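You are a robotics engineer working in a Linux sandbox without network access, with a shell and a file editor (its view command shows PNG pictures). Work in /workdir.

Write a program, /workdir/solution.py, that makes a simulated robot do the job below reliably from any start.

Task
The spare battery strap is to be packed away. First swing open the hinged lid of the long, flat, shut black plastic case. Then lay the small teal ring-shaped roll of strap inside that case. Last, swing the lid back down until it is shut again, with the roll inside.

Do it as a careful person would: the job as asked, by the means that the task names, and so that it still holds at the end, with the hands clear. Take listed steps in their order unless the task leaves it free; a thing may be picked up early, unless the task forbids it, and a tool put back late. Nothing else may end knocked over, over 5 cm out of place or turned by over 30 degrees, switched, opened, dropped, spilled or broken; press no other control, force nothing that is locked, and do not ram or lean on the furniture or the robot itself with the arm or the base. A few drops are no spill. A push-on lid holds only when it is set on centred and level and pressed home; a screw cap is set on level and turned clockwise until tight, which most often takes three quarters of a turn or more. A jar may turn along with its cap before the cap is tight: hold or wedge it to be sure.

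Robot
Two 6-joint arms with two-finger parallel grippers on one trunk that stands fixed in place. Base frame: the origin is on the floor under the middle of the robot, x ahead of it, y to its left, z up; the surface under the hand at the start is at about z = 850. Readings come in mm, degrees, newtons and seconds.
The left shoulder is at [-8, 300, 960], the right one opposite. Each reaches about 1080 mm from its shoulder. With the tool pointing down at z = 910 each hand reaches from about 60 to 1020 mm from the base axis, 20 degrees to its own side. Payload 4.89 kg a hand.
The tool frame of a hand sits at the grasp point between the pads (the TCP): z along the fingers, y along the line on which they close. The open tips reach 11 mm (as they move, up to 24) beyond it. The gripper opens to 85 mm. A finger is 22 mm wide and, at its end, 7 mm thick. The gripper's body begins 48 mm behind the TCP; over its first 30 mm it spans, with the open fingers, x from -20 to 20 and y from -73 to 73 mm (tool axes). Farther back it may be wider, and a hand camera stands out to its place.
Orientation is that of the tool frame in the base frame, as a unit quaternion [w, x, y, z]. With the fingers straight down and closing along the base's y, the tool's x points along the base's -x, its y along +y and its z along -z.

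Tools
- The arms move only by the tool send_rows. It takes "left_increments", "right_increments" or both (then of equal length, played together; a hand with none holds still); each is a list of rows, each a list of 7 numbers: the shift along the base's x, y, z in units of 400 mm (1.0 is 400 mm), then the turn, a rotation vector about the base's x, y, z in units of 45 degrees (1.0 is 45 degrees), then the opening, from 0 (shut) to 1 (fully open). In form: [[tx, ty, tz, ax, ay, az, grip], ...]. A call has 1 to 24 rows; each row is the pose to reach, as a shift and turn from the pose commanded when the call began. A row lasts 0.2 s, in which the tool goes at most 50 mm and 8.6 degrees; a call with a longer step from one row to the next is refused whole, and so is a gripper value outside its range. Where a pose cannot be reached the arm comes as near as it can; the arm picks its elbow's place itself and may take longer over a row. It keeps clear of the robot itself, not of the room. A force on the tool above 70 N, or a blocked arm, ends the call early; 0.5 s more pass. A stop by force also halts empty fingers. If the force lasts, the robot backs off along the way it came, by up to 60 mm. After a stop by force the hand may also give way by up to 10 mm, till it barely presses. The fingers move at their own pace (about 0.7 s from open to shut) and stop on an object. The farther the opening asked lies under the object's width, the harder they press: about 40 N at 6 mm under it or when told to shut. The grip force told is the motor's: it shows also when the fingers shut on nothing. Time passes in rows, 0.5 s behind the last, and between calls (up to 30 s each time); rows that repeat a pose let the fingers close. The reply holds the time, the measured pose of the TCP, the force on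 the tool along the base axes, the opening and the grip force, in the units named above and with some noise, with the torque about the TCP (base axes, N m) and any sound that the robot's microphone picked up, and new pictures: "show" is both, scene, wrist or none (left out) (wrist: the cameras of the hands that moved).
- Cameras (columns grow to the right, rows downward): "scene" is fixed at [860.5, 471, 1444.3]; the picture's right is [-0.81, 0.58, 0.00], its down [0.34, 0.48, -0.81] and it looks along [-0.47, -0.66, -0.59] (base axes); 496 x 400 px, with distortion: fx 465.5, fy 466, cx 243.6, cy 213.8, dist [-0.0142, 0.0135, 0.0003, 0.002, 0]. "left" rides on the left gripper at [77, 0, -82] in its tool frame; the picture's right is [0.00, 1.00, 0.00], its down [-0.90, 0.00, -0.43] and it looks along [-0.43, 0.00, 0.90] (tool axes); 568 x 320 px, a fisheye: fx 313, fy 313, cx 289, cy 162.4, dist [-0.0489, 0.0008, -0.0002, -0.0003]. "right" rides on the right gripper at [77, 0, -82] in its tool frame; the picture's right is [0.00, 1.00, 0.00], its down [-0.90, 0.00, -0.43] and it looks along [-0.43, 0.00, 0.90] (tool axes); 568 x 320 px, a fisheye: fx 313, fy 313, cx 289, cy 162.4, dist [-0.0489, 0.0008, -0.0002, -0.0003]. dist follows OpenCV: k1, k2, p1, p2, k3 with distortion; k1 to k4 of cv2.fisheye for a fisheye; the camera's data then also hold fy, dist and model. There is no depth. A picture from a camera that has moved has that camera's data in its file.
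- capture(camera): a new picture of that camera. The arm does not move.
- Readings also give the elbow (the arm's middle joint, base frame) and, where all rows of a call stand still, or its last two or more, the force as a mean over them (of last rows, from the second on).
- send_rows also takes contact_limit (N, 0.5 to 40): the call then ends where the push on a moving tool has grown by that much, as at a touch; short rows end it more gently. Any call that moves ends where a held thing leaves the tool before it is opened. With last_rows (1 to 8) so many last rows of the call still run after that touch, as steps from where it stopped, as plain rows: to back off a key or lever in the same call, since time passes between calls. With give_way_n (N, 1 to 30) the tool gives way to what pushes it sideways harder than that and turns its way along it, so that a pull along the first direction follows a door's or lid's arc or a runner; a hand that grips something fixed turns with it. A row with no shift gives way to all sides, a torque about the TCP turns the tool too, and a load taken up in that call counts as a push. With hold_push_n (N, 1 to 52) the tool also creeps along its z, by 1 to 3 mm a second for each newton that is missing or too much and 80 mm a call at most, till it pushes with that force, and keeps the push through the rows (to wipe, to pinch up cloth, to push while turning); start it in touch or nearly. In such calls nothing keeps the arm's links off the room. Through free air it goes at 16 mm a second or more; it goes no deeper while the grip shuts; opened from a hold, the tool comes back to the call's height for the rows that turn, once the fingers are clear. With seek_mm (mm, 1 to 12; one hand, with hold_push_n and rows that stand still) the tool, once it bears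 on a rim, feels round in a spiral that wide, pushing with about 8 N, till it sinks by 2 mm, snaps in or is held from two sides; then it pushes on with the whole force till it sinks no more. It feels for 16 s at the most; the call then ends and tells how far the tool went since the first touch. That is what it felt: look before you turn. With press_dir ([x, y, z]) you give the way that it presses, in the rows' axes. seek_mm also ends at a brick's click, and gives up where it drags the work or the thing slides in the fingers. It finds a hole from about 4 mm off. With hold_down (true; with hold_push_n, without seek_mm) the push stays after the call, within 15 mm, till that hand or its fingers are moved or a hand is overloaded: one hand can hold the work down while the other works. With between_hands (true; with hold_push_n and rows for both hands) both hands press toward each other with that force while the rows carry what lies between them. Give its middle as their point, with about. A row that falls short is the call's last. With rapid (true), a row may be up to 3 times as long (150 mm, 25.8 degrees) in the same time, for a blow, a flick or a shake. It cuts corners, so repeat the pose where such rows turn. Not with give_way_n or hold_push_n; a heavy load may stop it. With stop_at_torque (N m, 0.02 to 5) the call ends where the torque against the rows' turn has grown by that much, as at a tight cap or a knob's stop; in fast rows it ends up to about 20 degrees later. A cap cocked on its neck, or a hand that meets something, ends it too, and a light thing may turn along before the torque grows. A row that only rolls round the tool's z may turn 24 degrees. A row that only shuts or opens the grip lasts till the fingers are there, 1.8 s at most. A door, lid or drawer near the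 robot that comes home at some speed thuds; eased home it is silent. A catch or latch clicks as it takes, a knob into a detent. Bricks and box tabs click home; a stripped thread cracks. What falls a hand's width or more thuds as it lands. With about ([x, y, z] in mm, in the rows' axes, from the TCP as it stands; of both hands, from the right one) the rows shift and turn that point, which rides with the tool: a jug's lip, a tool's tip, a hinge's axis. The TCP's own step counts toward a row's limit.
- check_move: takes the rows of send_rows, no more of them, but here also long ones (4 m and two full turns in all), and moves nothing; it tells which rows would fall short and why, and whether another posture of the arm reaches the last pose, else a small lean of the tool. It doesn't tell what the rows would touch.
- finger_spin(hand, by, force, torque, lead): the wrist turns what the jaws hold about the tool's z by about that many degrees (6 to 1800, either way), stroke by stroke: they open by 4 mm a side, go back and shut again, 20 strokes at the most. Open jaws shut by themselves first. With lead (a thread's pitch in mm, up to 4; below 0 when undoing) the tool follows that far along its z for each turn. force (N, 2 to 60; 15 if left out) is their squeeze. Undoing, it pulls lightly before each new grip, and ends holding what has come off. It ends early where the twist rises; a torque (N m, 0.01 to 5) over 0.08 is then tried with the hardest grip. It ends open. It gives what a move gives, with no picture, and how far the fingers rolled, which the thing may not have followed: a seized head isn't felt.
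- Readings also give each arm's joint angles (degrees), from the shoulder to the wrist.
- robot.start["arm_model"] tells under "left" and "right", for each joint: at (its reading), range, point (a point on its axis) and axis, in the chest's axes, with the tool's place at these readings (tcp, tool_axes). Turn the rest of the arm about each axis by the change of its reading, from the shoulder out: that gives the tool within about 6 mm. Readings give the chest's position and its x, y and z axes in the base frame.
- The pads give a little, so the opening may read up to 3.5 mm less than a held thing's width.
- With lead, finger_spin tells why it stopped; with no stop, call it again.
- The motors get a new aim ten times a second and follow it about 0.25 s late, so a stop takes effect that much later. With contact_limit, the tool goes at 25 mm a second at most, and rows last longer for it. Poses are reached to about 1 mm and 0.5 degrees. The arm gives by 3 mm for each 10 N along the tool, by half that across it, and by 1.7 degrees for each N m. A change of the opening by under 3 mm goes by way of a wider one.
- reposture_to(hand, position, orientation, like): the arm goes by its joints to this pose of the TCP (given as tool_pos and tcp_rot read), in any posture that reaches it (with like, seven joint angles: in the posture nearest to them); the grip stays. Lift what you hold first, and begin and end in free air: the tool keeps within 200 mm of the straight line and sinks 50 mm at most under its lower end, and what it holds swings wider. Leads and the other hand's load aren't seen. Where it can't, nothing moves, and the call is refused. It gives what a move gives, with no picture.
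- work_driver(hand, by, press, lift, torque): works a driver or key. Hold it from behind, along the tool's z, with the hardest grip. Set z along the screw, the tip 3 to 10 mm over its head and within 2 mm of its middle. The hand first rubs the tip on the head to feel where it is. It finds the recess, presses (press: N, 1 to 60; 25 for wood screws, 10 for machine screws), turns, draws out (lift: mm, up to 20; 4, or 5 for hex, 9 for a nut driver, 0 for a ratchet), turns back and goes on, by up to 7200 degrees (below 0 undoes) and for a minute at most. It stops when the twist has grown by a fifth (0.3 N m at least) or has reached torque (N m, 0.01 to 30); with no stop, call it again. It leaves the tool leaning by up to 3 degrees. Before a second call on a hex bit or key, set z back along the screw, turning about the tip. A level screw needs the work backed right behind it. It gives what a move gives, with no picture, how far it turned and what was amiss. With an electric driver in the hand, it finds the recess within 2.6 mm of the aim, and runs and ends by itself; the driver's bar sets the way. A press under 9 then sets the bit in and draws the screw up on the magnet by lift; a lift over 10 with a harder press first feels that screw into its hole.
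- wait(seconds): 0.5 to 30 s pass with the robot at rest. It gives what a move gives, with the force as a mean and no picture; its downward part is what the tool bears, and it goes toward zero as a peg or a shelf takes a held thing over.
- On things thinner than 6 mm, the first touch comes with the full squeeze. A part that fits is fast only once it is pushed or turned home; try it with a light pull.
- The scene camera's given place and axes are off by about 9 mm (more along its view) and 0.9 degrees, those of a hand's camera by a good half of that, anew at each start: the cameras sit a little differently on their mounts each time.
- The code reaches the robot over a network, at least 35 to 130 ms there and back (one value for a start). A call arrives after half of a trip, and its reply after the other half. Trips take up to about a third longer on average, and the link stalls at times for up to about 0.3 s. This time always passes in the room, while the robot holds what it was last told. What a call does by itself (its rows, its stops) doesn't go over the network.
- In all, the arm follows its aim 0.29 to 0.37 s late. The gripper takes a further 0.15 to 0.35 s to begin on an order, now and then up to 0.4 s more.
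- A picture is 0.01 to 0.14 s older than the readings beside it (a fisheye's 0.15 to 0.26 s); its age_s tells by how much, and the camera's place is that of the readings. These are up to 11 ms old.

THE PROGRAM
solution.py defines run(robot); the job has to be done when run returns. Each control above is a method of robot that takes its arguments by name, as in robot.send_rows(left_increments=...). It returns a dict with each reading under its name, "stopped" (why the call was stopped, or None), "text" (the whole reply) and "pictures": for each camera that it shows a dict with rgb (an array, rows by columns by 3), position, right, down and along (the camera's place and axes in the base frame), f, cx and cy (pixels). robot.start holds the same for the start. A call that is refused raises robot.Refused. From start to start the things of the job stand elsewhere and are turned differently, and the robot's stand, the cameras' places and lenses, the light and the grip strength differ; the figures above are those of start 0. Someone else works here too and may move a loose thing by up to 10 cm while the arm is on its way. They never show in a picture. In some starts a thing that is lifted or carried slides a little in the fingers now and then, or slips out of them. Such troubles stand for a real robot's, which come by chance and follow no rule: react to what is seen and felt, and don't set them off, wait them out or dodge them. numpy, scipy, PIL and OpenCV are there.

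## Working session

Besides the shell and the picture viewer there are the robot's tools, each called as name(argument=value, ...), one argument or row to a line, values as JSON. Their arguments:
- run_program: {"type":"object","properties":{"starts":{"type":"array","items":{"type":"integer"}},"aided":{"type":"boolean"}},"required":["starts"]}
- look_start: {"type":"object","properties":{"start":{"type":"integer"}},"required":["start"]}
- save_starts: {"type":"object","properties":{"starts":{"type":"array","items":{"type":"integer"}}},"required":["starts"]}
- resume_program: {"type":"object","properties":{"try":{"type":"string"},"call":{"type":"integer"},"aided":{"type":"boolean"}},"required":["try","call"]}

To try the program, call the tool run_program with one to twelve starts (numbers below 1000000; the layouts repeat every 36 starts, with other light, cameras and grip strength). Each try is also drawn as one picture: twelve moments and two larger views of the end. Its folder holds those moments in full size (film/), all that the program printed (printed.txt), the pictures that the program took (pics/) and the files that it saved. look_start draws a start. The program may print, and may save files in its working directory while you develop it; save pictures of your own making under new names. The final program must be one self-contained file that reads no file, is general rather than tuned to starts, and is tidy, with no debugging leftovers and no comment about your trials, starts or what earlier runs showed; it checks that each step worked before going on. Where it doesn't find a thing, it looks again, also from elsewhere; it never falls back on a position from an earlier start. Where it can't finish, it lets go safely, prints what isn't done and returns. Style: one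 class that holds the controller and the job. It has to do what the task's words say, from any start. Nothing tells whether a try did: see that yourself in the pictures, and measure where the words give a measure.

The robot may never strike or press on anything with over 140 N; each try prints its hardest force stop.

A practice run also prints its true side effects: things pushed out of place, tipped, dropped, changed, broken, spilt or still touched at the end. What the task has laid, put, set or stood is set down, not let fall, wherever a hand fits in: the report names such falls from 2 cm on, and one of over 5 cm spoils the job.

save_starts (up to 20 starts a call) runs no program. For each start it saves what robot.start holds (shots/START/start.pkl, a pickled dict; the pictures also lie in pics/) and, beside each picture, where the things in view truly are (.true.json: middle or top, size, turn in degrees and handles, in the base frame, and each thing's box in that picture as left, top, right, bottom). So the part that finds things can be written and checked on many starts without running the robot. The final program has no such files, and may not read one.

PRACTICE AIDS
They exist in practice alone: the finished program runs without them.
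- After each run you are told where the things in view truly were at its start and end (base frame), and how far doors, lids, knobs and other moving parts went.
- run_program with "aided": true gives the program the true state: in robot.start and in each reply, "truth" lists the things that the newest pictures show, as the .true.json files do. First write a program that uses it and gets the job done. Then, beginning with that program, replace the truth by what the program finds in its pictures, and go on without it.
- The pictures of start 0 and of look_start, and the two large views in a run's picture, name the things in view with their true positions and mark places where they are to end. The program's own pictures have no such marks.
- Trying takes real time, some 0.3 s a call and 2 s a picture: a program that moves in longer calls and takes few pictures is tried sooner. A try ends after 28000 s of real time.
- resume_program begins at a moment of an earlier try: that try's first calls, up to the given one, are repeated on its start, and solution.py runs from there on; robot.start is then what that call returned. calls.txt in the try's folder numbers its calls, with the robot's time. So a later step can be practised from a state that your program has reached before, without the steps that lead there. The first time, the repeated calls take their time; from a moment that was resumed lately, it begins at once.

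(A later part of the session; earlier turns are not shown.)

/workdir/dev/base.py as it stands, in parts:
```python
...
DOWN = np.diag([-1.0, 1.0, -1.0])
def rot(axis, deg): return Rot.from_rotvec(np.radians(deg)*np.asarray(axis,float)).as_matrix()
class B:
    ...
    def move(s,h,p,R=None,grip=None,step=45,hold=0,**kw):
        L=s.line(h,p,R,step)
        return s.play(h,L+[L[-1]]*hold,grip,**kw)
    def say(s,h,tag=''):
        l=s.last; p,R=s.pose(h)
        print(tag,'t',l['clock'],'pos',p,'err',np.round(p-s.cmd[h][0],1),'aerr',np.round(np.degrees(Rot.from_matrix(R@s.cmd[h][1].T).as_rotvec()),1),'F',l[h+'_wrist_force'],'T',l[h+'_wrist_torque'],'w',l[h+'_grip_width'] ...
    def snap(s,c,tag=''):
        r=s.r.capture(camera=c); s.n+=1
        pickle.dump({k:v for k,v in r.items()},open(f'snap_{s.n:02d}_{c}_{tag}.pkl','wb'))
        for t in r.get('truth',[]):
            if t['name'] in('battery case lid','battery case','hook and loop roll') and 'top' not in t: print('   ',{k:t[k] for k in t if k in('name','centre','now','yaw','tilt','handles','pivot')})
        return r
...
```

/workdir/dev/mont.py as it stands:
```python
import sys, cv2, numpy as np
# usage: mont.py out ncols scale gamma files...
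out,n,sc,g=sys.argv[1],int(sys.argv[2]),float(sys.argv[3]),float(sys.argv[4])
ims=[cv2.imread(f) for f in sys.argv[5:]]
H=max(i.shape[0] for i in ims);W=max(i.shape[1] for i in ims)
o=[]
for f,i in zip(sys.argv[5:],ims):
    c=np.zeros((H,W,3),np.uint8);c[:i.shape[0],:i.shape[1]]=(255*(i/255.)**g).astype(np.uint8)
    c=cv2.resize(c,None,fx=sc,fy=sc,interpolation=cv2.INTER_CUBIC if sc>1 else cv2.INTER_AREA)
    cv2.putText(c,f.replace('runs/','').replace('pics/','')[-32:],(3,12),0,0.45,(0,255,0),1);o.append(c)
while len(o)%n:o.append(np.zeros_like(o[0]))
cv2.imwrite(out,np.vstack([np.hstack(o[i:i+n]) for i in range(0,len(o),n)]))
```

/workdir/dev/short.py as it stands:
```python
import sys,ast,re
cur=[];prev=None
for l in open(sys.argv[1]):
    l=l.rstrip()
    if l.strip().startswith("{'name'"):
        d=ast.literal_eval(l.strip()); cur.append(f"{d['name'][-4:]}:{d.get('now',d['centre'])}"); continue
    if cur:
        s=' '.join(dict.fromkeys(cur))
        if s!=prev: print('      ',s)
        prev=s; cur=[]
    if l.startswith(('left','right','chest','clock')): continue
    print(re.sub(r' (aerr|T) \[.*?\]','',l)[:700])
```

run_program(
  starts=[6,7,19,8,5,26],
  aided=true,
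)

```text
start 6: the program ran to its end; ended at 117 s after 77 calls; force stops 0; side effects: none; picture: runs/007_start6/film.png
truly, at the start (base frame, mm): battery case lid middle [569.0, -225.0, 888.0], turned to -0.0 degrees (shut 0.0, open 92.0); hook and loop roll middle [627.0, -49.0, 856.0], turned 67.0 degrees; battery case top [569.0, -225.0, 854.0], turned -90.0 degrees; transmitter power switch middle [707.0, -583.0, 1042.0], slid to 0.0 (shut 0.0, open 8.0); steering wheel middle [666.0, -644.0, 1002.0], turned to 0.0 degrees (shut 0.0, open 35.0); steering trim knob middle [707.0, -632.0, 1043.0], turned to -0.0 degrees (shut -90.0, open 90.0); hex driver middle [589.0, 167.0, 859.0], turned 1.0 degrees; battery case middle [569.0, -225.0, 867.0], turned -90.0 degrees; pliers handle middle [389.0, 192.0, 858.0], turned to 0.0 degrees (shut 0.0, open 32.0); throttle trigger middle [710.0, -591.0, 951.0], turned to -0.0 degrees (shut 0.0, open 24.0); charging lead plug middle [665.0, -323.0, 853.0], turned 0.0 degrees; radio transmitter middle [710.0, -618.0, 966.0], turned -90.0 degrees; pliers middle [396.0, 223.0, 857.0], turned -153.0 degrees; body clip middle [431.0, 304.0, 914.0], turned -65.0 degrees; right body post middle [435.0, 305.0, 909.0], turned to -0.0 degrees (shut -90.0, open 90.0); left body post middle [526.0, 309.0, 909.0], turned to -0.0 degrees (shut -90.0, open 90.0)
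truly, at the end (base frame, mm): battery case lid middle [574.0, -225.0, 888.0], turned to -0.0 degrees (shut 0.0, open 92.0); hook and loop roll middle [557.0, -175.0, 860.0], turned 147.0 degrees; battery case top [574.0, -225.0, 854.0], turned -90.0 degrees; battery case middle [574.0, -225.0, 867.0], turned -90.0 degrees; pack C connector middle [656.0, -211.0, 879.0], turned to -0.0 degrees (shut 0.0, open 40.0); battery pack middle [656.0, -197.0, 869.0], turned -90.0 degrees; body clip middle [524.0, 313.0, 914.0], turned -144.0 degrees; left body post middle [526.0, 309.0, 909.0], turned to -0.0 degrees (shut -90.0, open 90.0); charging lead plug middle [665.0, -323.0, 853.0], turned 0.0 degrees; left steering knuckle middle [575.0, 365.0, 896.0], turned to 0.0 degrees (shut -14.0, open 14.0); front wheel middle [581.0, 366.0, 896.0], turned 94.0 degrees; pack D connector middle [756.0, -211.0, 879.0], turned to -0.0 degrees (shut 0.0, open 40.0); hex driver middle [589.0, 167.0, 859.0], turned 1.0 degrees; pliers handle middle [389.0, 192.0, 858.0], turned to 0.0 degrees (shut 0.0, open 32.0); pliers middle [396.0, 223.0, 857.0], turned -153.0 degrees; battery pack middle [756.0, -197.0, 869.0], turned -90.0 degrees
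truly, parts that move: battery case lid turns from 0 (shut) to 92 (open) degrees: -0 at the start, -0 to 86.2 on the way, -0 at the end; transmitter power switch slides from 0 (shut) to 8 (open) mm: 0 at the start, 0 to 0 on the way, 0 at the end; steering wheel turns from 0 (shut) to 35 (open) degrees: 0 at the start, 0 to 0 on the way, 0 at the end; steering trim knob turns from -90 (shut) to 90 (open) degrees: -0 at the start, -0 to -0 on the way, -0 at the end; pliers handle turns from 0 (shut) to 32 (open) degrees: 0 at the start, 0 to 0 on the way, 0 at the end; throttle trigger turns from 0 (shut) to 24 (open) degrees: -0 at the start, -0 to -0 on the way, -0 at the end; right body post turns from -90 (shut) to 90 (open) degrees: -0 at the start, -0 to -0 on the way, -0 at the end; left body post turns from -90 (shut) to 90 (open) degrees: -0 at the start, -0 to -0 on the way, -0 at the end

start 7: the program ran to its end; ended at 114 s after 77 calls; force stops 0; side effects: none; picture: runs/007_start7/film.png
truly, at the start (base frame, mm): battery case lid middle [668.0, -175.0, 888.0], turned to -0.0 degrees (shut 0.0, open 92.0); hook and loop roll middle [993.0, 153.0, 856.0], turned -43.0 degrees; battery case top [669.0, -175.0, 854.0], turned -90.0 degrees; pliers handle middle [489.0, 242.0, 858.0], turned to 0.0 degrees (shut 0.0, open 32.0); hex driver middle [689.0, 217.0, 859.0], turned 1.0 degrees; body clip middle [531.0, 354.0, 914.0], turned -65.0 degrees; right body post middle [536.0, 355.0, 909.0], turned to -0.0 degrees (shut -90.0, open 90.0); pliers middle [496.0, 273.0, 857.0], turned -153.0 degrees; left body post middle [626.0, 359.0, 909.0], turned to -0.0 degrees (shut -90.0, open 90.0); transmitter power switch middle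 [807.0, -533.0, 1042.0], slid to 0.0 (shut 0.0, open 8.0); front wheel middle [478.0, 403.0, 896.0], turned -86.0 degrees; steering wheel middle [765.0, -594.0, 1002.0], turned to 0.0 degrees (shut 0.0, open 35.0); steering trim knob middle [807.0, -582.0, 1043.0], turned to -0.0 degrees (shut -90.0, open 90.0); left steering knuckle middle [675.0, 415.0, 896.0], turned to 0.0 degrees (shut -14.0, open 14.0); front wheel middle [681.0, 415.0, 896.0], turned 94.0 degrees; throttle trigger middle [810.0, -541.0, 951.0], turned to -0.0 degrees (shut 0.0, open 24.0)
truly, at the end (base frame, mm): battery case lid middle [673.0, -175.0, 888.0], turned to -0.0 degrees (shut 0.0, open 92.0); hook and loop roll middle [657.0, -125.0, 860.0], turned -23.0 degrees; battery case top [673.0, -175.0, 854.0], turned -90.0 degrees; battery case middle [673.0, -175.0, 867.0], turned -90.0 degrees; pack C connector middle [756.0, -161.0, 879.0], turned to -0.0 degrees (shut 0.0, open 40.0); battery pack middle [756.0, -147.0, 869.0], turned -90.0 degrees; charging lead plug middle [765.0, -273.0, 853.0], turned 0.0 degrees; pliers handle middle [489.0, 242.0, 858.0], turned to 0.0 degrees (shut 0.0, open 32.0); pliers middle [496.0, 273.0, 857.0], turned -153.0 degrees; front wheel middle [478.0, 403.0, 896.0], turned -86.0 degrees; body clip middle [624.0, 363.0, 914.0], turned -144.0 degrees; left body post middle [626.0, 359.0, 909.0], turned to -0.0 degrees (shut -90.0, open 90.0); pack D connector middle [856.0, -161.0, 879.0], turned to -0.0 degrees (shut 0.0, open 40.0); battery pack middle [856.0, -147.0, 869.0], turned -90.0 degrees; hex driver middle [689.0, 217.0, 859.0], turned 1.0 degrees; black charging lead middle [826.0, -359.0, 854.0]
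truly, parts that move: battery case lid turns from 0 (shut) to 92 (open) degrees: -0 at the start, -0 to 88.4 on the way, -0 at the end; pliers handle turns from 0 (shut) to 32 (open) degrees: 0 at the start, 0 to 0 on the way, 0 at the end; right body post turns from -90 (shut) to 90 (open) degrees: -0 at the start, -0 to -0 on the way, -0 at the end; left body post turns from -90 (shut) to 90 (open) degrees: -0 at the start, -0 to -0 on the way, -0 at the end; transmitter power switch slides from 0 (shut) to 8 (open) mm: 0 at the start, 0 to 0 on the way, 0 at the end; steering wheel turns from 0 (shut) to 35 (open) degrees: 0 at the start, 0 to 0 on the way, 0 at the end; steering trim knob turns from -90 (shut) to 90 (open) degrees: -0 at the start, -0 to -0 on the way, -0 at the end; left steering knuckle turns from -14 (shut) to 14 (open) degrees: 0 at the start, 0 to 0 on the way, 0 at the end

start 19: the program ran to its end; ended at 115 s after 77 calls; force stops 0; side effects: none; picture: runs/007_start19/film.png
truly, at the start (base frame, mm): battery case lid middle [569.0, -225.0, 888.0], turned to -0.0 degrees (shut 0.0, open 92.0); hook and loop roll middle [557.0, 221.0, 856.0], turned -7.0 degrees; battery case top [569.0, -225.0, 854.0], turned -90.0 degrees; battery case middle [569.0, -225.0, 867.0], turned -90.0 degrees; hex driver middle [589.0, 167.0, 859.0], turned 1.0 degrees; pack C connector middle [656.0, -211.0, 879.0], turned to -0.0 degrees (shut 0.0, open 40.0); pliers handle middle [389.0, 192.0, 858.0], turned to 0.0 degrees (shut 0.0, open 32.0); body clip middle [431.0, 304.0, 914.0], turned -65.0 degrees; battery pack middle [656.0, -197.0, 869.0], turned -90.0 degrees; right body post middle [435.0, 305.0, 909.0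], turned to -0.0 degrees (shut -90.0, open 90.0); pliers middle [396.0, 223.0, 857.0], turned -153.0 degrees; charging lead plug middle [665.0, -323.0, 853.0], turned 0.0 degrees; left body post middle [526.0, 309.0, 909.0], turned to -0.0 degrees (shut -90.0, open 90.0); body clip middle [524.0, 313.0, 914.0], turned -144.0 degrees; transmitter power switch middle [707.0, -583.0, 1042.0], slid to 0.0 (shut 0.0, open 8.0); pack D connector middle [756.0, -211.0, 879.0], turned to -0.0 degrees (shut 0.0, open 40.0)
truly, at the end (base frame, mm): battery case lid middle [571.0, -225.0, 888.0], turned to -0.0 degrees (shut 0.0, open 92.0); hook and loop roll middle [549.0, -225.0, 860.0], turned 63.0 degrees; battery case top [571.0, -225.0, 854.0], turned -90.0 degrees; battery case middle [571.0, -225.0, 867.0], turned -90.0 degrees; pack C connector middle [656.0, -211.0, 879.0], turned to -0.0 degrees (shut 0.0, open 40.0); body clip middle [524.0, 313.0, 914.0], turned -144.0 degrees; battery pack middle [656.0, -197.0, 869.0], turned -90.0 degrees; left body post middle [526.0, 309.0, 909.0], turned to -0.0 degrees (shut -90.0, open 90.0); charging lead plug middle [665.0, -323.0, 853.0], turned 0.0 degrees; front wheel middle [378.0, 353.0, 896.0], turned -86.0 degrees; left steering knuckle middle [575.0, 365.0, 896.0], turned to 0.0 degrees (shut -14.0, open 14.0); front wheel middle [581.0, 366.0, 896.0], turned 94.0 degrees; pack D connector middle [756.0, -211.0, 879.0], turned to -0.0 degrees (shut 0.0, open 40.0); hex driver middle [589.0, 167.0, 859.0], turned 1.0 degrees; pliers handle middle [389.0, 192.0, 858.0], turned to 0.0 degrees (shut 0.0, open 32.0); pliers middle [396.0, 223.0, 857.0], turned -153.0 degrees
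truly, parts that move: battery case lid turns from 0 (shut) to 92 (open) degrees: -0 at the start, -0 to 88.7 on the way, -0 at the end; pack C connector turns from 0 (shut) to 40 (open) degrees: -0 at the start, -0 to -0 on the way, -0 at the end; pliers handle turns from 0 (shut) to 32 (open) degrees: 0 at the start, 0 to 0 on the way, 0 at the end; right body post turns from -90 (shut) to 90 (open) degrees: -0 at the start, -0 to -0 on the way, -0 at the end; left body post turns from -90 (shut) to 90 (open) degrees: -0 at the start, -0 to -0 on the way, -0 at the end; transmitter power switch slides from 0 (shut) to 8 (open) mm: 0 at the start, 0 to 0 on the way, 0 at the end; pack D connector turns from 0 (shut) to 40 (open) degrees: -0 at the start, -0 to -0 on the way, -0 at the end; left steering knuckle turns from -14 (shut) to 14 (open) degrees: 0 at the start, 0 to 0 on the way, 0 at the end

start 8: the program ran to its end; ended at 111 s after 77 calls; force stops 0; side effects: none; picture: runs/007_start8/film.png
truly, at the start (base frame, mm): battery case lid middle [619.0, -125.0, 888.0], turned to -0.0 degrees (shut 0.0, open 92.0); hook and loop roll middle [713.0, 137.0, 856.0], turned -172.0 degrees; battery case top [619.0, -125.0, 854.0], turned -90.0 degrees; battery case middle [619.0, -125.0, 867.0], turned -90.0 degrees; pack C connector middle [706.0, -111.0, 879.0], turned to -0.0 degrees (shut 0.0, open 40.0); transmitter power switch middle [757.0, -483.0, 1042.0], slid to 0.0 (shut 0.0, open 8.0); charging lead plug middle [715.0, -223.0, 853.0], turned 0.0 degrees; battery pack middle [706.0, -97.0, 869.0], turned -90.0 degrees; pliers handle middle [439.0, 292.0, 858.0], turned to 0.0 degrees (shut 0.0, open 32.0); steering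 wheel middle [715.0, -544.0, 1002.0], turned to 0.0 degrees (shut 0.0, open 35.0); steering trim knob middle [757.0, -532.0, 1043.0], turned to -0.0 degrees (shut -90.0, open 90.0); body clip middle [481.0, 404.0, 914.0], turned -65.0 degrees; pliers middle [446.0, 323.0, 857.0], turned -153.0 degrees; hex driver middle [639.0, 267.0, 859.0], turned 1.0 degrees; right body post middle [486.0, 405.0, 909.0], turned to -0.0 degrees (shut -90.0, open 90.0); throttle trigger middle [760.0, -491.0, 951.0], turned to -0.0 degrees (shut 0.0, open 24.0)
truly, at the end (base frame, mm): battery case lid middle [622.0, -125.0, 888.0], turned to -0.0 degrees (shut 0.0, open 92.0); hook and loop roll middle [608.0, -75.0, 860.0], turned -152.0 degrees; battery case top [623.0, -125.0, 854.0], turned -90.0 degrees; battery case middle [623.0, -125.0, 867.0], turned -90.0 degrees; pack C connector middle [706.0, -111.0, 879.0], turned to -0.0 degrees (shut 0.0, open 40.0); battery pack middle [706.0, -97.0, 869.0], turned -90.0 degrees; charging lead plug middle [715.0, -223.0, 853.0], turned 0.0 degrees; pliers handle middle [439.0, 292.0, 858.0], turned to 0.0 degrees (shut 0.0, open 32.0); pack D connector middle [806.0, -111.0, 879.0], turned to -0.0 degrees (shut 0.0, open 40.0); body clip middle [574.0, 413.0, 914.0], turned -144.0 degrees; left body post middle [576.0, 409.0, 909.0], turned to -0.0 degrees (shut -90.0, open 90.0); pliers middle [446.0, 323.0, 857.0], turned -153.0 degrees; hex driver middle [639.0, 267.0, 859.0], turned 1.0 degrees; battery pack middle [806.0, -97.0, 869.0], turned -90.0 degrees; black charging lead middle [776.0, -309.0, 854.0]; red charging lead middle [773.0, -315.0, 853.0]
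truly, parts that move: battery case lid turns from 0 (shut) to 92 (open) degrees: -0 at the start, -0 to 88 on the way, -0 at the end; pack C connector turns from 0 (shut) to 40 (open) degrees: -0 at the start, -0 to -0 on the way, -0 at the end; transmitter power switch slides from 0 (shut) to 8 (open) mm: 0 at the start, 0 to 0 on the way, 0 at the end; pliers handle turns from 0 (shut) to 32 (open) degrees: 0 at the start, 0 to 0 on the way, 0 at the end; steering wheel turns from 0 (shut) to 35 (open) degrees: 0 at the start, 0 to 0 on the way, 0 at the end; steering trim knob turns from -90 (shut) to 90 (open) degrees: -0 at the start, -0 to -0 on the way, -0 at the end; right body post turns from -90 (shut) to 90 (open) degrees: -0 at the start, -0 to -0 on the way, -0 at the end; throttle trigger turns from 0 (shut) to 24 (open) degrees: -0 at the start, -0 to -0 on the way, -0 at the end

start 5: the program ran to its end; ended at 119 s after 77 calls; force stops 0; side effects: none; picture: runs/007_start5/film.png
truly, at the start (base frame, mm): battery case lid middle [618.0, -175.0, 888.0], turned to -0.0 degrees (shut 0.0, open 92.0); hook and loop roll middle [879.0, 108.0, 856.0], turned -176.0 degrees; battery case top [619.0, -175.0, 854.0], turned -90.0 degrees; transmitter power switch middle [757.0, -533.0, 1042.0], slid to 0.0 (shut 0.0, open 8.0); steering trim knob middle [757.0, -582.0, 1043.0], turned to -0.0 degrees (shut -90.0, open 90.0); steering wheel middle [715.0, -594.0, 1002.0], turned to 0.0 degrees (shut 0.0, open 35.0); throttle trigger middle [760.0, -541.0, 951.0], turned to -0.0 degrees (shut 0.0, open 24.0); radio transmitter middle [760.0, -568.0, 966.0], turned -90.0 degrees; charging lead plug middle [715.0, -273.0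, 853.0], turned 0.0 degrees; red charging lead middle [773.0, -365.0, 853.0]; black charging lead middle [776.0, -359.0, 854.0]; battery case middle [619.0, -175.0, 867.0], turned -90.0 degrees; pack C connector middle [706.0, -161.0, 879.0], turned to -0.0 degrees (shut 0.0, open 40.0); pliers handle middle [439.0, 242.0, 858.0], turned to 0.0 degrees (shut 0.0, open 32.0); battery pack middle [706.0, -147.0, 869.0], turned -90.0 degrees; charger stop key middle [894.0, -337.0, 900.0], slid to -0.0 (shut 0.0, open 2.0)
truly, at the end (base frame, mm): battery case lid middle [624.0, -175.0, 888.0], turned to 0.4 degrees (shut 0.0, open 92.0); hook and loop roll middle [609.0, -125.0, 860.0], turned -156.0 degrees; battery case top [624.0, -175.0, 854.0], turned -90.0 degrees; battery case middle [624.0, -175.0, 867.0], turned -90.0 degrees; pack C connector middle [706.0, -161.0, 879.0], turned to -0.0 degrees (shut 0.0, open 40.0); battery pack middle [706.0, -147.0, 869.0], turned -90.0 degrees; right body post middle [486.0, 355.0, 909.0], turned to -0.0 degrees (shut -90.0, open 90.0); charging lead plug middle [715.0, -273.0, 853.0], turned 0.0 degrees; body clip middle [574.0, 363.0, 914.0], turned -144.0 degrees; left body post middle [576.0, 359.0, 909.0], turned to -0.0 degrees (shut -90.0, open 90.0); pliers handle middle [439.0, 242.0, 858.0], turned to 0.0 degrees (shut 0.0, open 32.0); pliers middle [446.0, 273.0, 857.0], turned -153.0 degrees; front wheel middle [428.0, 403.0, 896.0], turned -86.0 degrees; pack D connector middle [806.0, -161.0, 879.0], turned to -0.0 degrees (shut 0.0, open 40.0); battery pack middle [806.0, -147.0, 869.0], turned -90.0 degrees; hex driver middle [639.0, 217.0, 859.0], turned 1.0 degrees
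truly, parts that move: battery case lid turns from 0 (shut) to 92 (open) degrees: -0 at the start, -0 to 87.7 on the way, 0.4 at the end; transmitter power switch slides from 0 (shut) to 8 (open) mm: 0 at the start, 0 to 0 on the way, 0 at the end; steering trim knob turns from -90 (shut) to 90 (open) degrees: -0 at the start, -0 to -0 on the way, -0 at the end; steering wheel turns from 0 (shut) to 35 (open) degrees: 0 at the start, 0 to 0 on the way, 0 at the end; throttle trigger turns from 0 (shut) to 24 (open) degrees: -0 at the start, -0 to -0 on the way, -0 at the end; pack C connector turns from 0 (shut) to 40 (open) degrees: -0 at the start, -0 to -0 on the way, -0 at the end; pliers handle turns from 0 (shut) to 32 (open) degrees: 0 at the start, 0 to 0 on the way, 0 at the end; charger stop key slides from 0 (shut) to 2 (open) mm: -0 at the start, -0 to -0 on the way, -0 at the end

start 26: the program ran to its end; ended at 117 s after 77 calls; force stops 0; side effects: pressed on work lamp with the arm or base; picture: runs/007_start26/film.png
truly, at the start (base frame, mm): battery case lid middle [669.0, -175.0, 888.0], turned to -0.0 degrees (shut 0.0, open 92.0); hook and loop roll middle [790.0, 276.0, 856.0], turned -87.0 degrees; battery case top [669.0, -175.0, 854.0], turned -90.0 degrees; battery case middle [669.0, -175.0, 867.0], turned -90.0 degrees; pliers handle middle [489.0, 242.0, 858.0], turned to 0.0 degrees (shut 0.0, open 32.0); pliers middle [496.0, 273.0, 857.0], turned -153.0 degrees; pack C connector middle [756.0, -161.0, 879.0], turned to -0.0 degrees (shut 0.0, open 40.0); transmitter power switch middle [807.0, -533.0, 1042.0], slid to 0.0 (shut 0.0, open 8.0); body clip middle [531.0, 354.0, 914.0], turned -65.0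 degrees; charging lead plug middle [765.0, -273.0, 853.0], turned 0.0 degrees; right body post middle [535.0, 355.0, 909.0], turned to -0.0 degrees (shut -90.0, open 90.0); battery pack middle [756.0, -147.0, 869.0], turned -90.0 degrees
truly, at the end (base frame, mm): battery case lid middle [672.0, -175.0, 888.0], turned to -0.0 degrees (shut 0.0, open 92.0); hook and loop roll middle [790.0, 276.0, 856.0], turned -87.0 degrees; battery case top [672.0, -175.0, 854.0], turned -90.0 degrees; battery case middle [672.0, -175.0, 867.0], turned -90.0 degrees; pack C connector middle [756.0, -161.0, 879.0], turned to -0.0 degrees (shut 0.0, open 40.0); battery pack middle [756.0, -147.0, 869.0], turned -90.0 degrees; body clip middle [531.0, 354.0, 914.0], turned -65.0 degrees; right body post middle [535.0, 355.0, 909.0], turned to -0.0 degrees (shut -90.0, open 90.0); charging lead plug middle [765.0, -273.0, 853.0], turned 0.0 degrees; pliers handle middle [489.0, 242.0, 858.0], turned to 0.0 degrees (shut 0.0, open 32.0); pliers middle [496.0, 273.0, 857.0], turned -153.0 degrees; front wheel middle [478.0, 403.0, 896.0], turned -86.0 degrees; left body post middle [626.0, 359.0, 909.0], turned to -0.0 degrees (shut -90.0, open 90.0); pack D connector middle [856.0, -161.0, 879.0], turned to -0.0 degrees (shut 0.0, open 40.0); battery pack middle [856.0, -147.0, 869.0], turned -90.0 degrees; black battery lead middle [500.0, 479.0, 909.0]
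truly, parts that move: battery case lid turns from 0 (shut) to 92 (open) degrees: -0 at the start, -0 to 87.2 on the way, -0 at the end; pliers handle turns from 0 (shut) to 32 (open) degrees: 0 at the start, 0 to 0 on the way, 0 at the end; pack C connector turns from 0 (shut) to 40 (open) degrees: -0 at the start, -0 to -0 on the way, -0 at the end; transmitter power switch slides from 0 (shut) to 8 (open) mm: 0 at the start, 0 to 0 on the way, 0 at the end; right body post turns from -90 (shut) to 90 (open) degrees: -0 at the start, -0 to -0 on the way, -0 at the end; left body post turns from -90 (shut) to 90 (open) degrees: -0 at the start, -0 to -0 on the way, -0 at the end; left steering knuckle turns from -14 (shut) to 14 (open) degrees: 0 at the start, 0 to 0 on the way, 0 at the end; pack D connector turns from 0 (shut) to 40 (open) degrees: -0 at the start, -0 to -0 on the way, -0 at the end
```

```bash
cd /workdir; python3 dev/short.py runs/007_start26/printed.txt | cut -c1-230| sed -n '9,34p'; echo; python3 dev/short.py runs/007_start19/printed.txt | cut -c1-200| sed -n '20,38p'; for s in 5 6 7 8; do python3 dev/short.py runs/007_start$s/printed.txt | cut -c1-130| grep -A1 -E "swung|^grip|^set"|grep -v '^--'; done
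```

```text
 t 34.0 pos [ 569.4 -175.   896.3] err [-0.5  0.   0.5] F [-0.8, -0.4, 0.9] w 53.3 gf 0.0 []
 t 35.8 pos [ 585.  -175.4  895.8] err [ 0.1 -0.4  0. ] F [-0.2, 0.1, -0.3] w 53.3 gf 0.1 []
grip t 37.4 pos [ 585.  -175.2  895.7] err [ 0.1 -0.2 -0.1] F [-0.1, -1.3, -0.1] w 39.9 gf 11.4 []
swung50 t 40.7 pos [ 642.1 -175.6 1003. ] err [-0.7 -0.6  0.8] F [-1.6, -0.2, 1.4] w 39.9 gf 11.0 []
        lid:49.9 roll:[790.0, 276.0, 856.0] case:[668.0, -175.0, 867.0]
regrip t 48.5 pos [ 636.4 -175.3  996.3] err [ 0.2 -0.3 -0.1] F [0.9, -0.3, 1.3] w 39.7 gf 10.8 []
swung39 t 51.9 pos [ 725.3 -174.8 1029.5] err [-0.2  0.2 -0.3] F [-0.3, 0.4, 0.1] w 39.7 gf 11.5 []
        lid:87.2 roll:[790.0, 276.0, 856.0] case:[672.0, -175.0, 867.0]
rel t 53.3 pos [ 725.3 -174.8 1029.5] err [-0.2  0.2 -0.3] F [-0.7, -0.8, 0.2] w 55.9 gf 0.1 []
o1 t 57.4 pos [ 607.8 -175.2 1111.3] err [ 0.  -0.2 -0.2] F [-0.5, -0.1, 0.5] w 85.2 gf 0.1 []
o2 t 60.3 pos [ 638.4 -246.9 1128.2] err [0.1 0.6 0.1] F [0.2, -0.4, -0.6] w 85.2 gf 0.0 []
STOP stopped in row 8 (left hand): the arm was blocked (hand on something outside); the commanded pose is now the measured one
over150 t 65.8 pos [ 641.4  268.3 1085.3] err [0. 0. 0.] F [0.1, 0.4, -0.2] w 85.2 gf 0.2 []
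   EXTRA ['the left wrist leant on something, up to 283 N', 'hardest press of base, trunk or arm so far: 261 N', 'stops so far: 1', 'stopped in row 8 (left hand): the arm was blocked (hand on something outside); the commanded pose
        lid:87.2 roll:[790.0, 276.0, 856.0]
STOP stopped in row 3 (left hand): the arm was blocked (hand on something outside); the commanded pose is now the measured one
over60 t 67.0 pos [ 653.1  268.3 1073.7] err [0. 0. 0.] F [0.3, -0.9, 0.5] w 85.2 gf 0.2 []
   EXTRA ['the left wrist leant on something, up to 36 N', 'hardest press of base, trunk or arm so far: 261 N', 'stops so far: 2', 'stopped in row 3 (left hand): the arm was blocked (hand on something outside); the commanded pose 
STOP stopped in row 2 (left hand): the arm was blocked (hand on something outside); the commanded pose is now the measured one
STOP stopped in row 5 (left hand): the arm was blocked (hand on something outside); the commanded pose is now the measured one
over0 t 69.5 pos [ 665.1  263.5 1067.7] err [0. 0. 0.] F [-0.9, -2.1, 1.2] w 58.5 gf 0.0 []
   EXTRA ['the left wrist leant on something, up to 60 N', 'hardest press of base, trunk or arm so far: 261 N', 'stops so far: 4', 'stopped in row 5 (left hand): the arm was blocked (hand on something outside); the commanded pose 
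STOP stopped in row 3 (left hand): the arm was blocked (hand on something outside); the commanded pose is now the measured one
grip t 71.6 pos [ 656.   248.4 1069.1] err [0. 0. 0.] F [0.3, -0.3, 0.1] w 0.2 gf 17.4 []
   EXTRA ['the left wrist leant on something, up to 72 N', 'hardest press of base, trunk or arm so far: 261 N', 'stops so far: 5', 'stopped in row 3 (left hand): the arm was blocked (hand on something outside); the commanded pose 
STOP stopped in row 4 (left hand): the arm was blocked; the commanded pose is now the measured one

o2 t 57.5 pos [ 539.1 -298.3 1128.5] err [ 0.8 -0.8  0.4] F [0.4, 0.1, 0.2] w 85.1 gf 0.2 []
STOP stopped in row 11 (left hand): the arm was blocked; the commanded pose is now the measured one
over150 t 63.1 pos [ 521.8  259.9 1051.9] err [0. 0. 0.] F [0.5, -0.3, -0.1] w 85.4 gf 0.1 []
   EXTRA ['the left wrist leant on something, up to 26 N', 'stops so far: 1', 'stopped in row 11 (left hand): the arm was blocked; the commanded pose is now the measured one']
        lid:88.7 roll:[557.0, 221.0, 856.0]
over60 t 65.0 pos [553.  239.9 934.6] err [-0.3 -2.1  0.1] F [0.5, -0.9, 0.2] w 85.4 gf 0.1 []
   EXTRA ['stops so far: 1']
over0 t 68.7 pos [554.8 227.  876.6] err [-1.2  0.3  0. ] F [0.7, 0.3, -0.8] w 58.8 gf 0.1 []
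   EXTRA ['stops so far: 1']
grip t 71.0 pos [554.8 227.1 876.7] err [-1.2  0.4  0.1] F [0.3, 0.1, -0.2] w 39.1 gf 29.8 []
   EXTRA ['stops so far: 1']
lift t 72.7 pos [556.6 226.3 923.4] err [ 0.6 -0.4  1.8] F [-0.6, -0.6, -0.2] w 39.1 gf 29.5 []
   EXTRA ['stops so far: 1']
        lid:88.7 roll:[558.0, 220.0, 903.0]
   EXTRA ['stops so far: 1']
   EXTRA ['stops so far: 1']
above t 80.0 pos [ 550.8 -174.2  922.9] err [-0.4  0.8  1.3] F [0.5, -0.7, 0.3] w 38.3 gf 28.0 []
   EXTRA ['stops so far: 1']
        lid:88.7 roll:[556.0, -174.0, 902.0] case:[571.0, -225.0, 867.0]
grip t 37.9 pos [ 533.7 -175.1  894.8] err [-1.2 -0.1 -1. ] F [-0.1, -0.8, 0.7] w 39.6 gf 17.6 []
swung50 t 41.2 pos [ 592.2 -175.1 1002.8] err [-0.6 -0.1  0.6] F [-2.4, -0.2, 2.3] w 39.6 gf 16.9 []
        lid:49.7 roll:[879.0, 108.0, 856.0] case:[620.0, -175.0, 867.0]
swung39 t 51.9 pos [ 676.1 -175.4 1031.4] err [ 0.6 -0.4  1.6] F [-1.0, -0.7, 0.1] w 40.1 gf 17.4 []
        lid:87.7 roll:[879.0, 108.0, 856.0] case:[624.0, -175.0, 867.0]
grip t 73.8 pos [872.6 110.9 874.9] err [-0.9  0.9 -1.7] F [-0.1, 0.2, 0.8] w 38.4 gf 33.9 []
   EXTRA ['hardest press of base, trunk or arm so far: 48 N', 'stops so far: 2']
set t 86.5 pos [ 601.7 -125.2  878.8] err [0. 0. 0.] F [-0.1, -0.5, 0.3] w 38.4 gf 34.2 []
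   EXTRA ['hardest press of base, trunk or arm so far: 48 N', 'stops so far: 2', "stopped in row 8 (left hand): the force on the t
grip t 36.8 pos [ 484.1 -225.1  895.5] err [-0.8 -0.1 -0.3] F [0.4, 0.2, 0.5] w 39.8 gf 15.4 []
swung50 t 40.1 pos [ 541.9 -225.1 1002.7] err [-0.9 -0.1  0.5] F [-2.4, -0.2, 3.2] w 39.8 gf 15.2 []
        lid:49.5 roll:[627.0, -49.0, 856.0] case:[570.0, -225.0, 867.0]
swung39 t 51.0 pos [ 625.  -224.9 1030.5] err [-0.5  0.1  0.7] F [0.2, -0.2, -2.2] w 39.8 gf 15.1 []
        lid:86.2 roll:[627.0, -49.0, 856.0] case:[574.0, -225.0, 867.0]
grip t 72.6 pos [626.1 -43.6 877. ] err [ 0.1 -0.3  0.4] F [0.3, -0.1, 1.4] w 38.3 gf 25.5 []
lift t 74.3 pos [625.7 -43.5 921.7] err [-0.3 -0.2  0.1] F [1.0, 0.6, -0.7] w 38.3 gf 26.3 []
set t 85.4 pos [ 551.4 -174.9  881. ] err [0. 0. 0.] F [-0.3, -0.1, 1.2] w 37.9 gf 26.3 []
   EXTRA ["stopped in row 8 (left hand): the force on the tool changed by as much as was asked; the commanded pose now lies on the
grip t 36.1 pos [ 585.8 -175.   895.7] err [ 0.9  0.  -0.1] F [-0.8, -0.9, -0.4] w 39.8 gf 18.4 []
swung50 t 39.4 pos [ 642.2 -175.2 1002.6] err [-0.6 -0.2  0.4] F [-1.5, 0.2, -0.4] w 39.8 gf 18.9 []
        lid:50.4 roll:[993.0, 153.0, 856.0] case:[667.0, -175.0, 867.0]
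swung39 t 49.8 pos [ 725.6 -175.  1030.3] err [0.1 0.  0.5] F [0.3, -0.6, -4.1] w 40.0 gf 18.5 []
        lid:88.2 roll:[993.0, 153.0, 856.0] case:[673.0, -175.0, 868.0]
grip t 70.7 pos [982.9 156.6 876.8] err [-0.2 -0.  -0.2] F [0.1, -1.3, 0.1] w 38.9 gf 37.1 []
lift t 72.4 pos [982.9 157.4 922.4] err [-0.2  0.8  0.4] F [-0.2, -0.1, -0.3] w 38.9 gf 36.6 []
set t 83.6 pos [ 646.1 -125.   880.6] err [0. 0. 0.] F [0.0, 0.6, 0.5] w 38.9 gf 37.1 []
   EXTRA ["stopped in row 8 (left hand): the force on the tool changed by as much as was asked; the commanded pose now lies on the
grip t 35.9 pos [ 534.4 -125.3  895.2] err [-0.5 -0.3 -0.6] F [-0.2, 0.7, -0.6] w 40.1 gf 11.8 []
swung50 t 39.2 pos [ 590.8 -124.6 1003.7] err [-2.   0.4  1.5] F [-1.2, -1.6, 1.5] w 40.1 gf 11.7 []
        lid:50.5 roll:[713.0, 137.0, 856.0] case:[617.0, -125.0, 867.0]
swung39 t 49.7 pos [ 676.1 -125.4 1029.8] err [ 0.6 -0.4  0. ] F [-0.2, 0.6, 0.5] w 39.9 gf 12.3 []
        lid:88.0 roll:[713.0, 137.0, 856.0] case:[623.0, -125.0, 867.0]
grip t 69.1 pos [706.7 139.1 876.9] err [-0.8  0.1  0.3] F [0.0, -0.2, 0.4] w 37.9 gf 23.7 []
lift t 70.8 pos [707.8 139.6 922.6] err [0.3 0.6 1. ] F [0.2, 0.6, -0.3] w 37.9 gf 24.1 []
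set t 79.7 pos [600.8 -75.4 880.9] err [0. 0. 0.] F [-0.4, -0.6, 0.1] w 37.9 gf 24.0 []
   EXTRA ["stopped in row 8 (left hand): the force on the tool changed by as much as was asked; the commanded pose now lies on the
```

View /workdir/runs/007_start26/film.png

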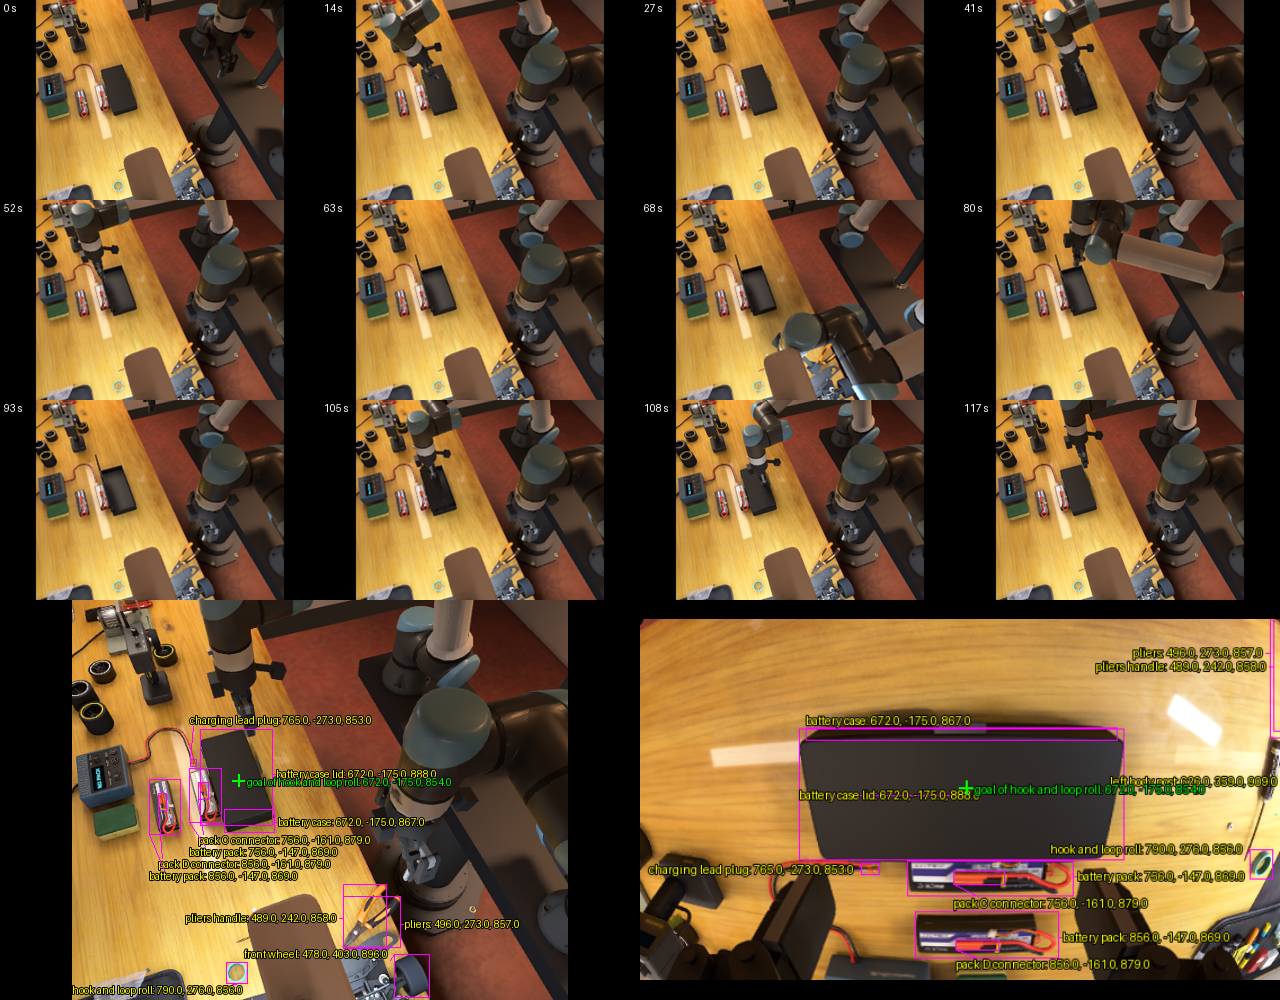

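```bash
cd /workdir; grep -h -B1 "leant" runs/007_start5/printed.txt | cut -c1-160; cat dev/base.py > solution.py; cat >> solution.py <<'E'
def H_(yaw,tilt): return rot([0,0,1],yaw)@rot([0,1,0],-tilt)@DOWN
def run(robot):
    b=B(robot); h='right'
    b.move('left',[280,200,1150],DOWN)
    for p,yaw,tilt in (([560,-250,1130],0,65),([560,-250,1130],60,65),([760,-200,1130],90,65),([620,-50,1000],80,80),([620,-50,1400],80,50)):
        b.move(h,p,H_(yaw,tilt),hold=3); b.say(h); b.snap(h)
    print(' '*3000)
E
```

```text
over150 t 65.2 pos [ 629.2  189.8 1088.6] err [0. 0. 0.] aerr [0. 0. 0.] F [-0.5, -0.6, -0.2] T [0.01, 0.01, 0.0] w 85.2 gf 0.1 []
   EXTRA ['the left forearm leant on something, up to 87 N', 'hardest press of base, trunk or arm so far: 48 N', 'stops so far: 1', 'stopped in row 6 (left hand
--
over60 t 67.3 pos [ 646.2  179.6 1063.7] err [0. 0. 0.] aerr [0. 0. 0.] F [0.1, 0.1, 0.6] T [0.01, 0.02, 0.0] w 85.2 gf 0.1 []
   EXTRA ['the left forearm leant on something, up to 62 N', 'hardest press of base, trunk or arm so far: 48 N', 'stops so far: 2', 'stopped in row 3 (left hand
```

run_program(
  starts=[26],
  aided=true,
)

```text
start 26: the program ran to its end; ended at 16 s after 11 calls; force stops 0; side effects: none; picture: runs/008_start26/film.png
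truly, at the start (base frame, mm): battery case lid middle [669.0, -175.0, 888.0], turned to -0.0 degrees (shut 0.0, open 92.0); hook and loop roll middle [790.0, 276.0, 856.0], turned -87.0 degrees; battery case top [669.0, -175.0, 854.0], turned -90.0 degrees; battery case middle [669.0, -175.0, 867.0], turned -90.0 degrees; pliers handle middle [489.0, 242.0, 858.0], turned to 0.0 degrees (shut 0.0, open 32.0); pliers middle [496.0, 273.0, 857.0], turned -153.0 degrees; pack C connector middle [756.0, -161.0, 879.0], turned to -0.0 degrees (shut 0.0, open 40.0); transmitter power switch middle [807.0, -533.0, 1042.0], slid to 0.0 (shut 0.0, open 8.0); body clip middle [531.0, 354.0, 914.0], turned -65.0 degrees; charging lead plug middle [765.0, -273.0, 853.0], turned 0.0 degrees; right body post middle [535.0, 355.0, 909.0], turned to -0.0 degrees (shut -90.0, open 90.0); battery pack middle [756.0, -147.0, 869.0], turned -90.0 degrees
truly, at the end (base frame, mm): battery case lid middle [669.0, -175.0, 888.0], turned to -0.0 degrees (shut 0.0, open 92.0); hook and loop roll middle [790.0, 276.0, 856.0], turned -87.0 degrees; battery case top [669.0, -175.0, 854.0], turned -90.0 degrees; pliers middle [496.0, 273.0, 857.0], turned -153.0 degrees; pliers handle middle [489.0, 242.0, 858.0], turned to 0.0 degrees (shut 0.0, open 32.0); front wheel middle [478.0, 403.0, 896.0], turned -86.0 degrees; red battery lead middle [494.0, 479.0, 908.0]; right front battery strap middle [499.0, 490.0, 895.0], turned -90.0 degrees; right battery plug middle [494.0, 510.0, 907.0], turned 4.0 degrees
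truly, parts that move: battery case lid turns from 0 (shut) to 92 (open) degrees: -0 at the start, -0 to -0 on the way, -0 at the end; pliers handle turns from 0 (shut) to 32 (open) degrees: 0 at the start, 0 to 0 on the way, 0 at the end; pack C connector turns from 0 (shut) to 40 (open) degrees: -0 at the start, -0 to -0 on the way, -0 at the end; transmitter power switch slides from 0 (shut) to 8 (open) mm: 0 at the start, 0 to 0 on the way, 0 at the end; right body post turns from -90 (shut) to 90 (open) degrees: -0 at the start, -0 to -0 on the way, -0 at the end; pack D connector turns from 0 (shut) to 40 (open) degrees: -0 at the start, -0 to -0 on the way, -0 at the end; steering wheel turns from 0 (shut) to 35 (open) degrees: 0 at the start, 0 to 0 on the way, 0 at the end; charger mode switch slides from 0 (shut) to 14 (open) mm: 0 at the start, 0 to 0 on the way, 0 at the end
```

```bash
cd /workdir/runs/008_start26/pics; ls *.png; python3 /workdir/dev/mont.py /workdir/dev/v.png 2 1.5 0.8 $(ls *_right.png | tail -5) 000_scene.png
```

```text
000_left.png
000_right.png
000_scene.png
003_right.png
006_right.png
008_right.png
011_right.png
013_right.png
```

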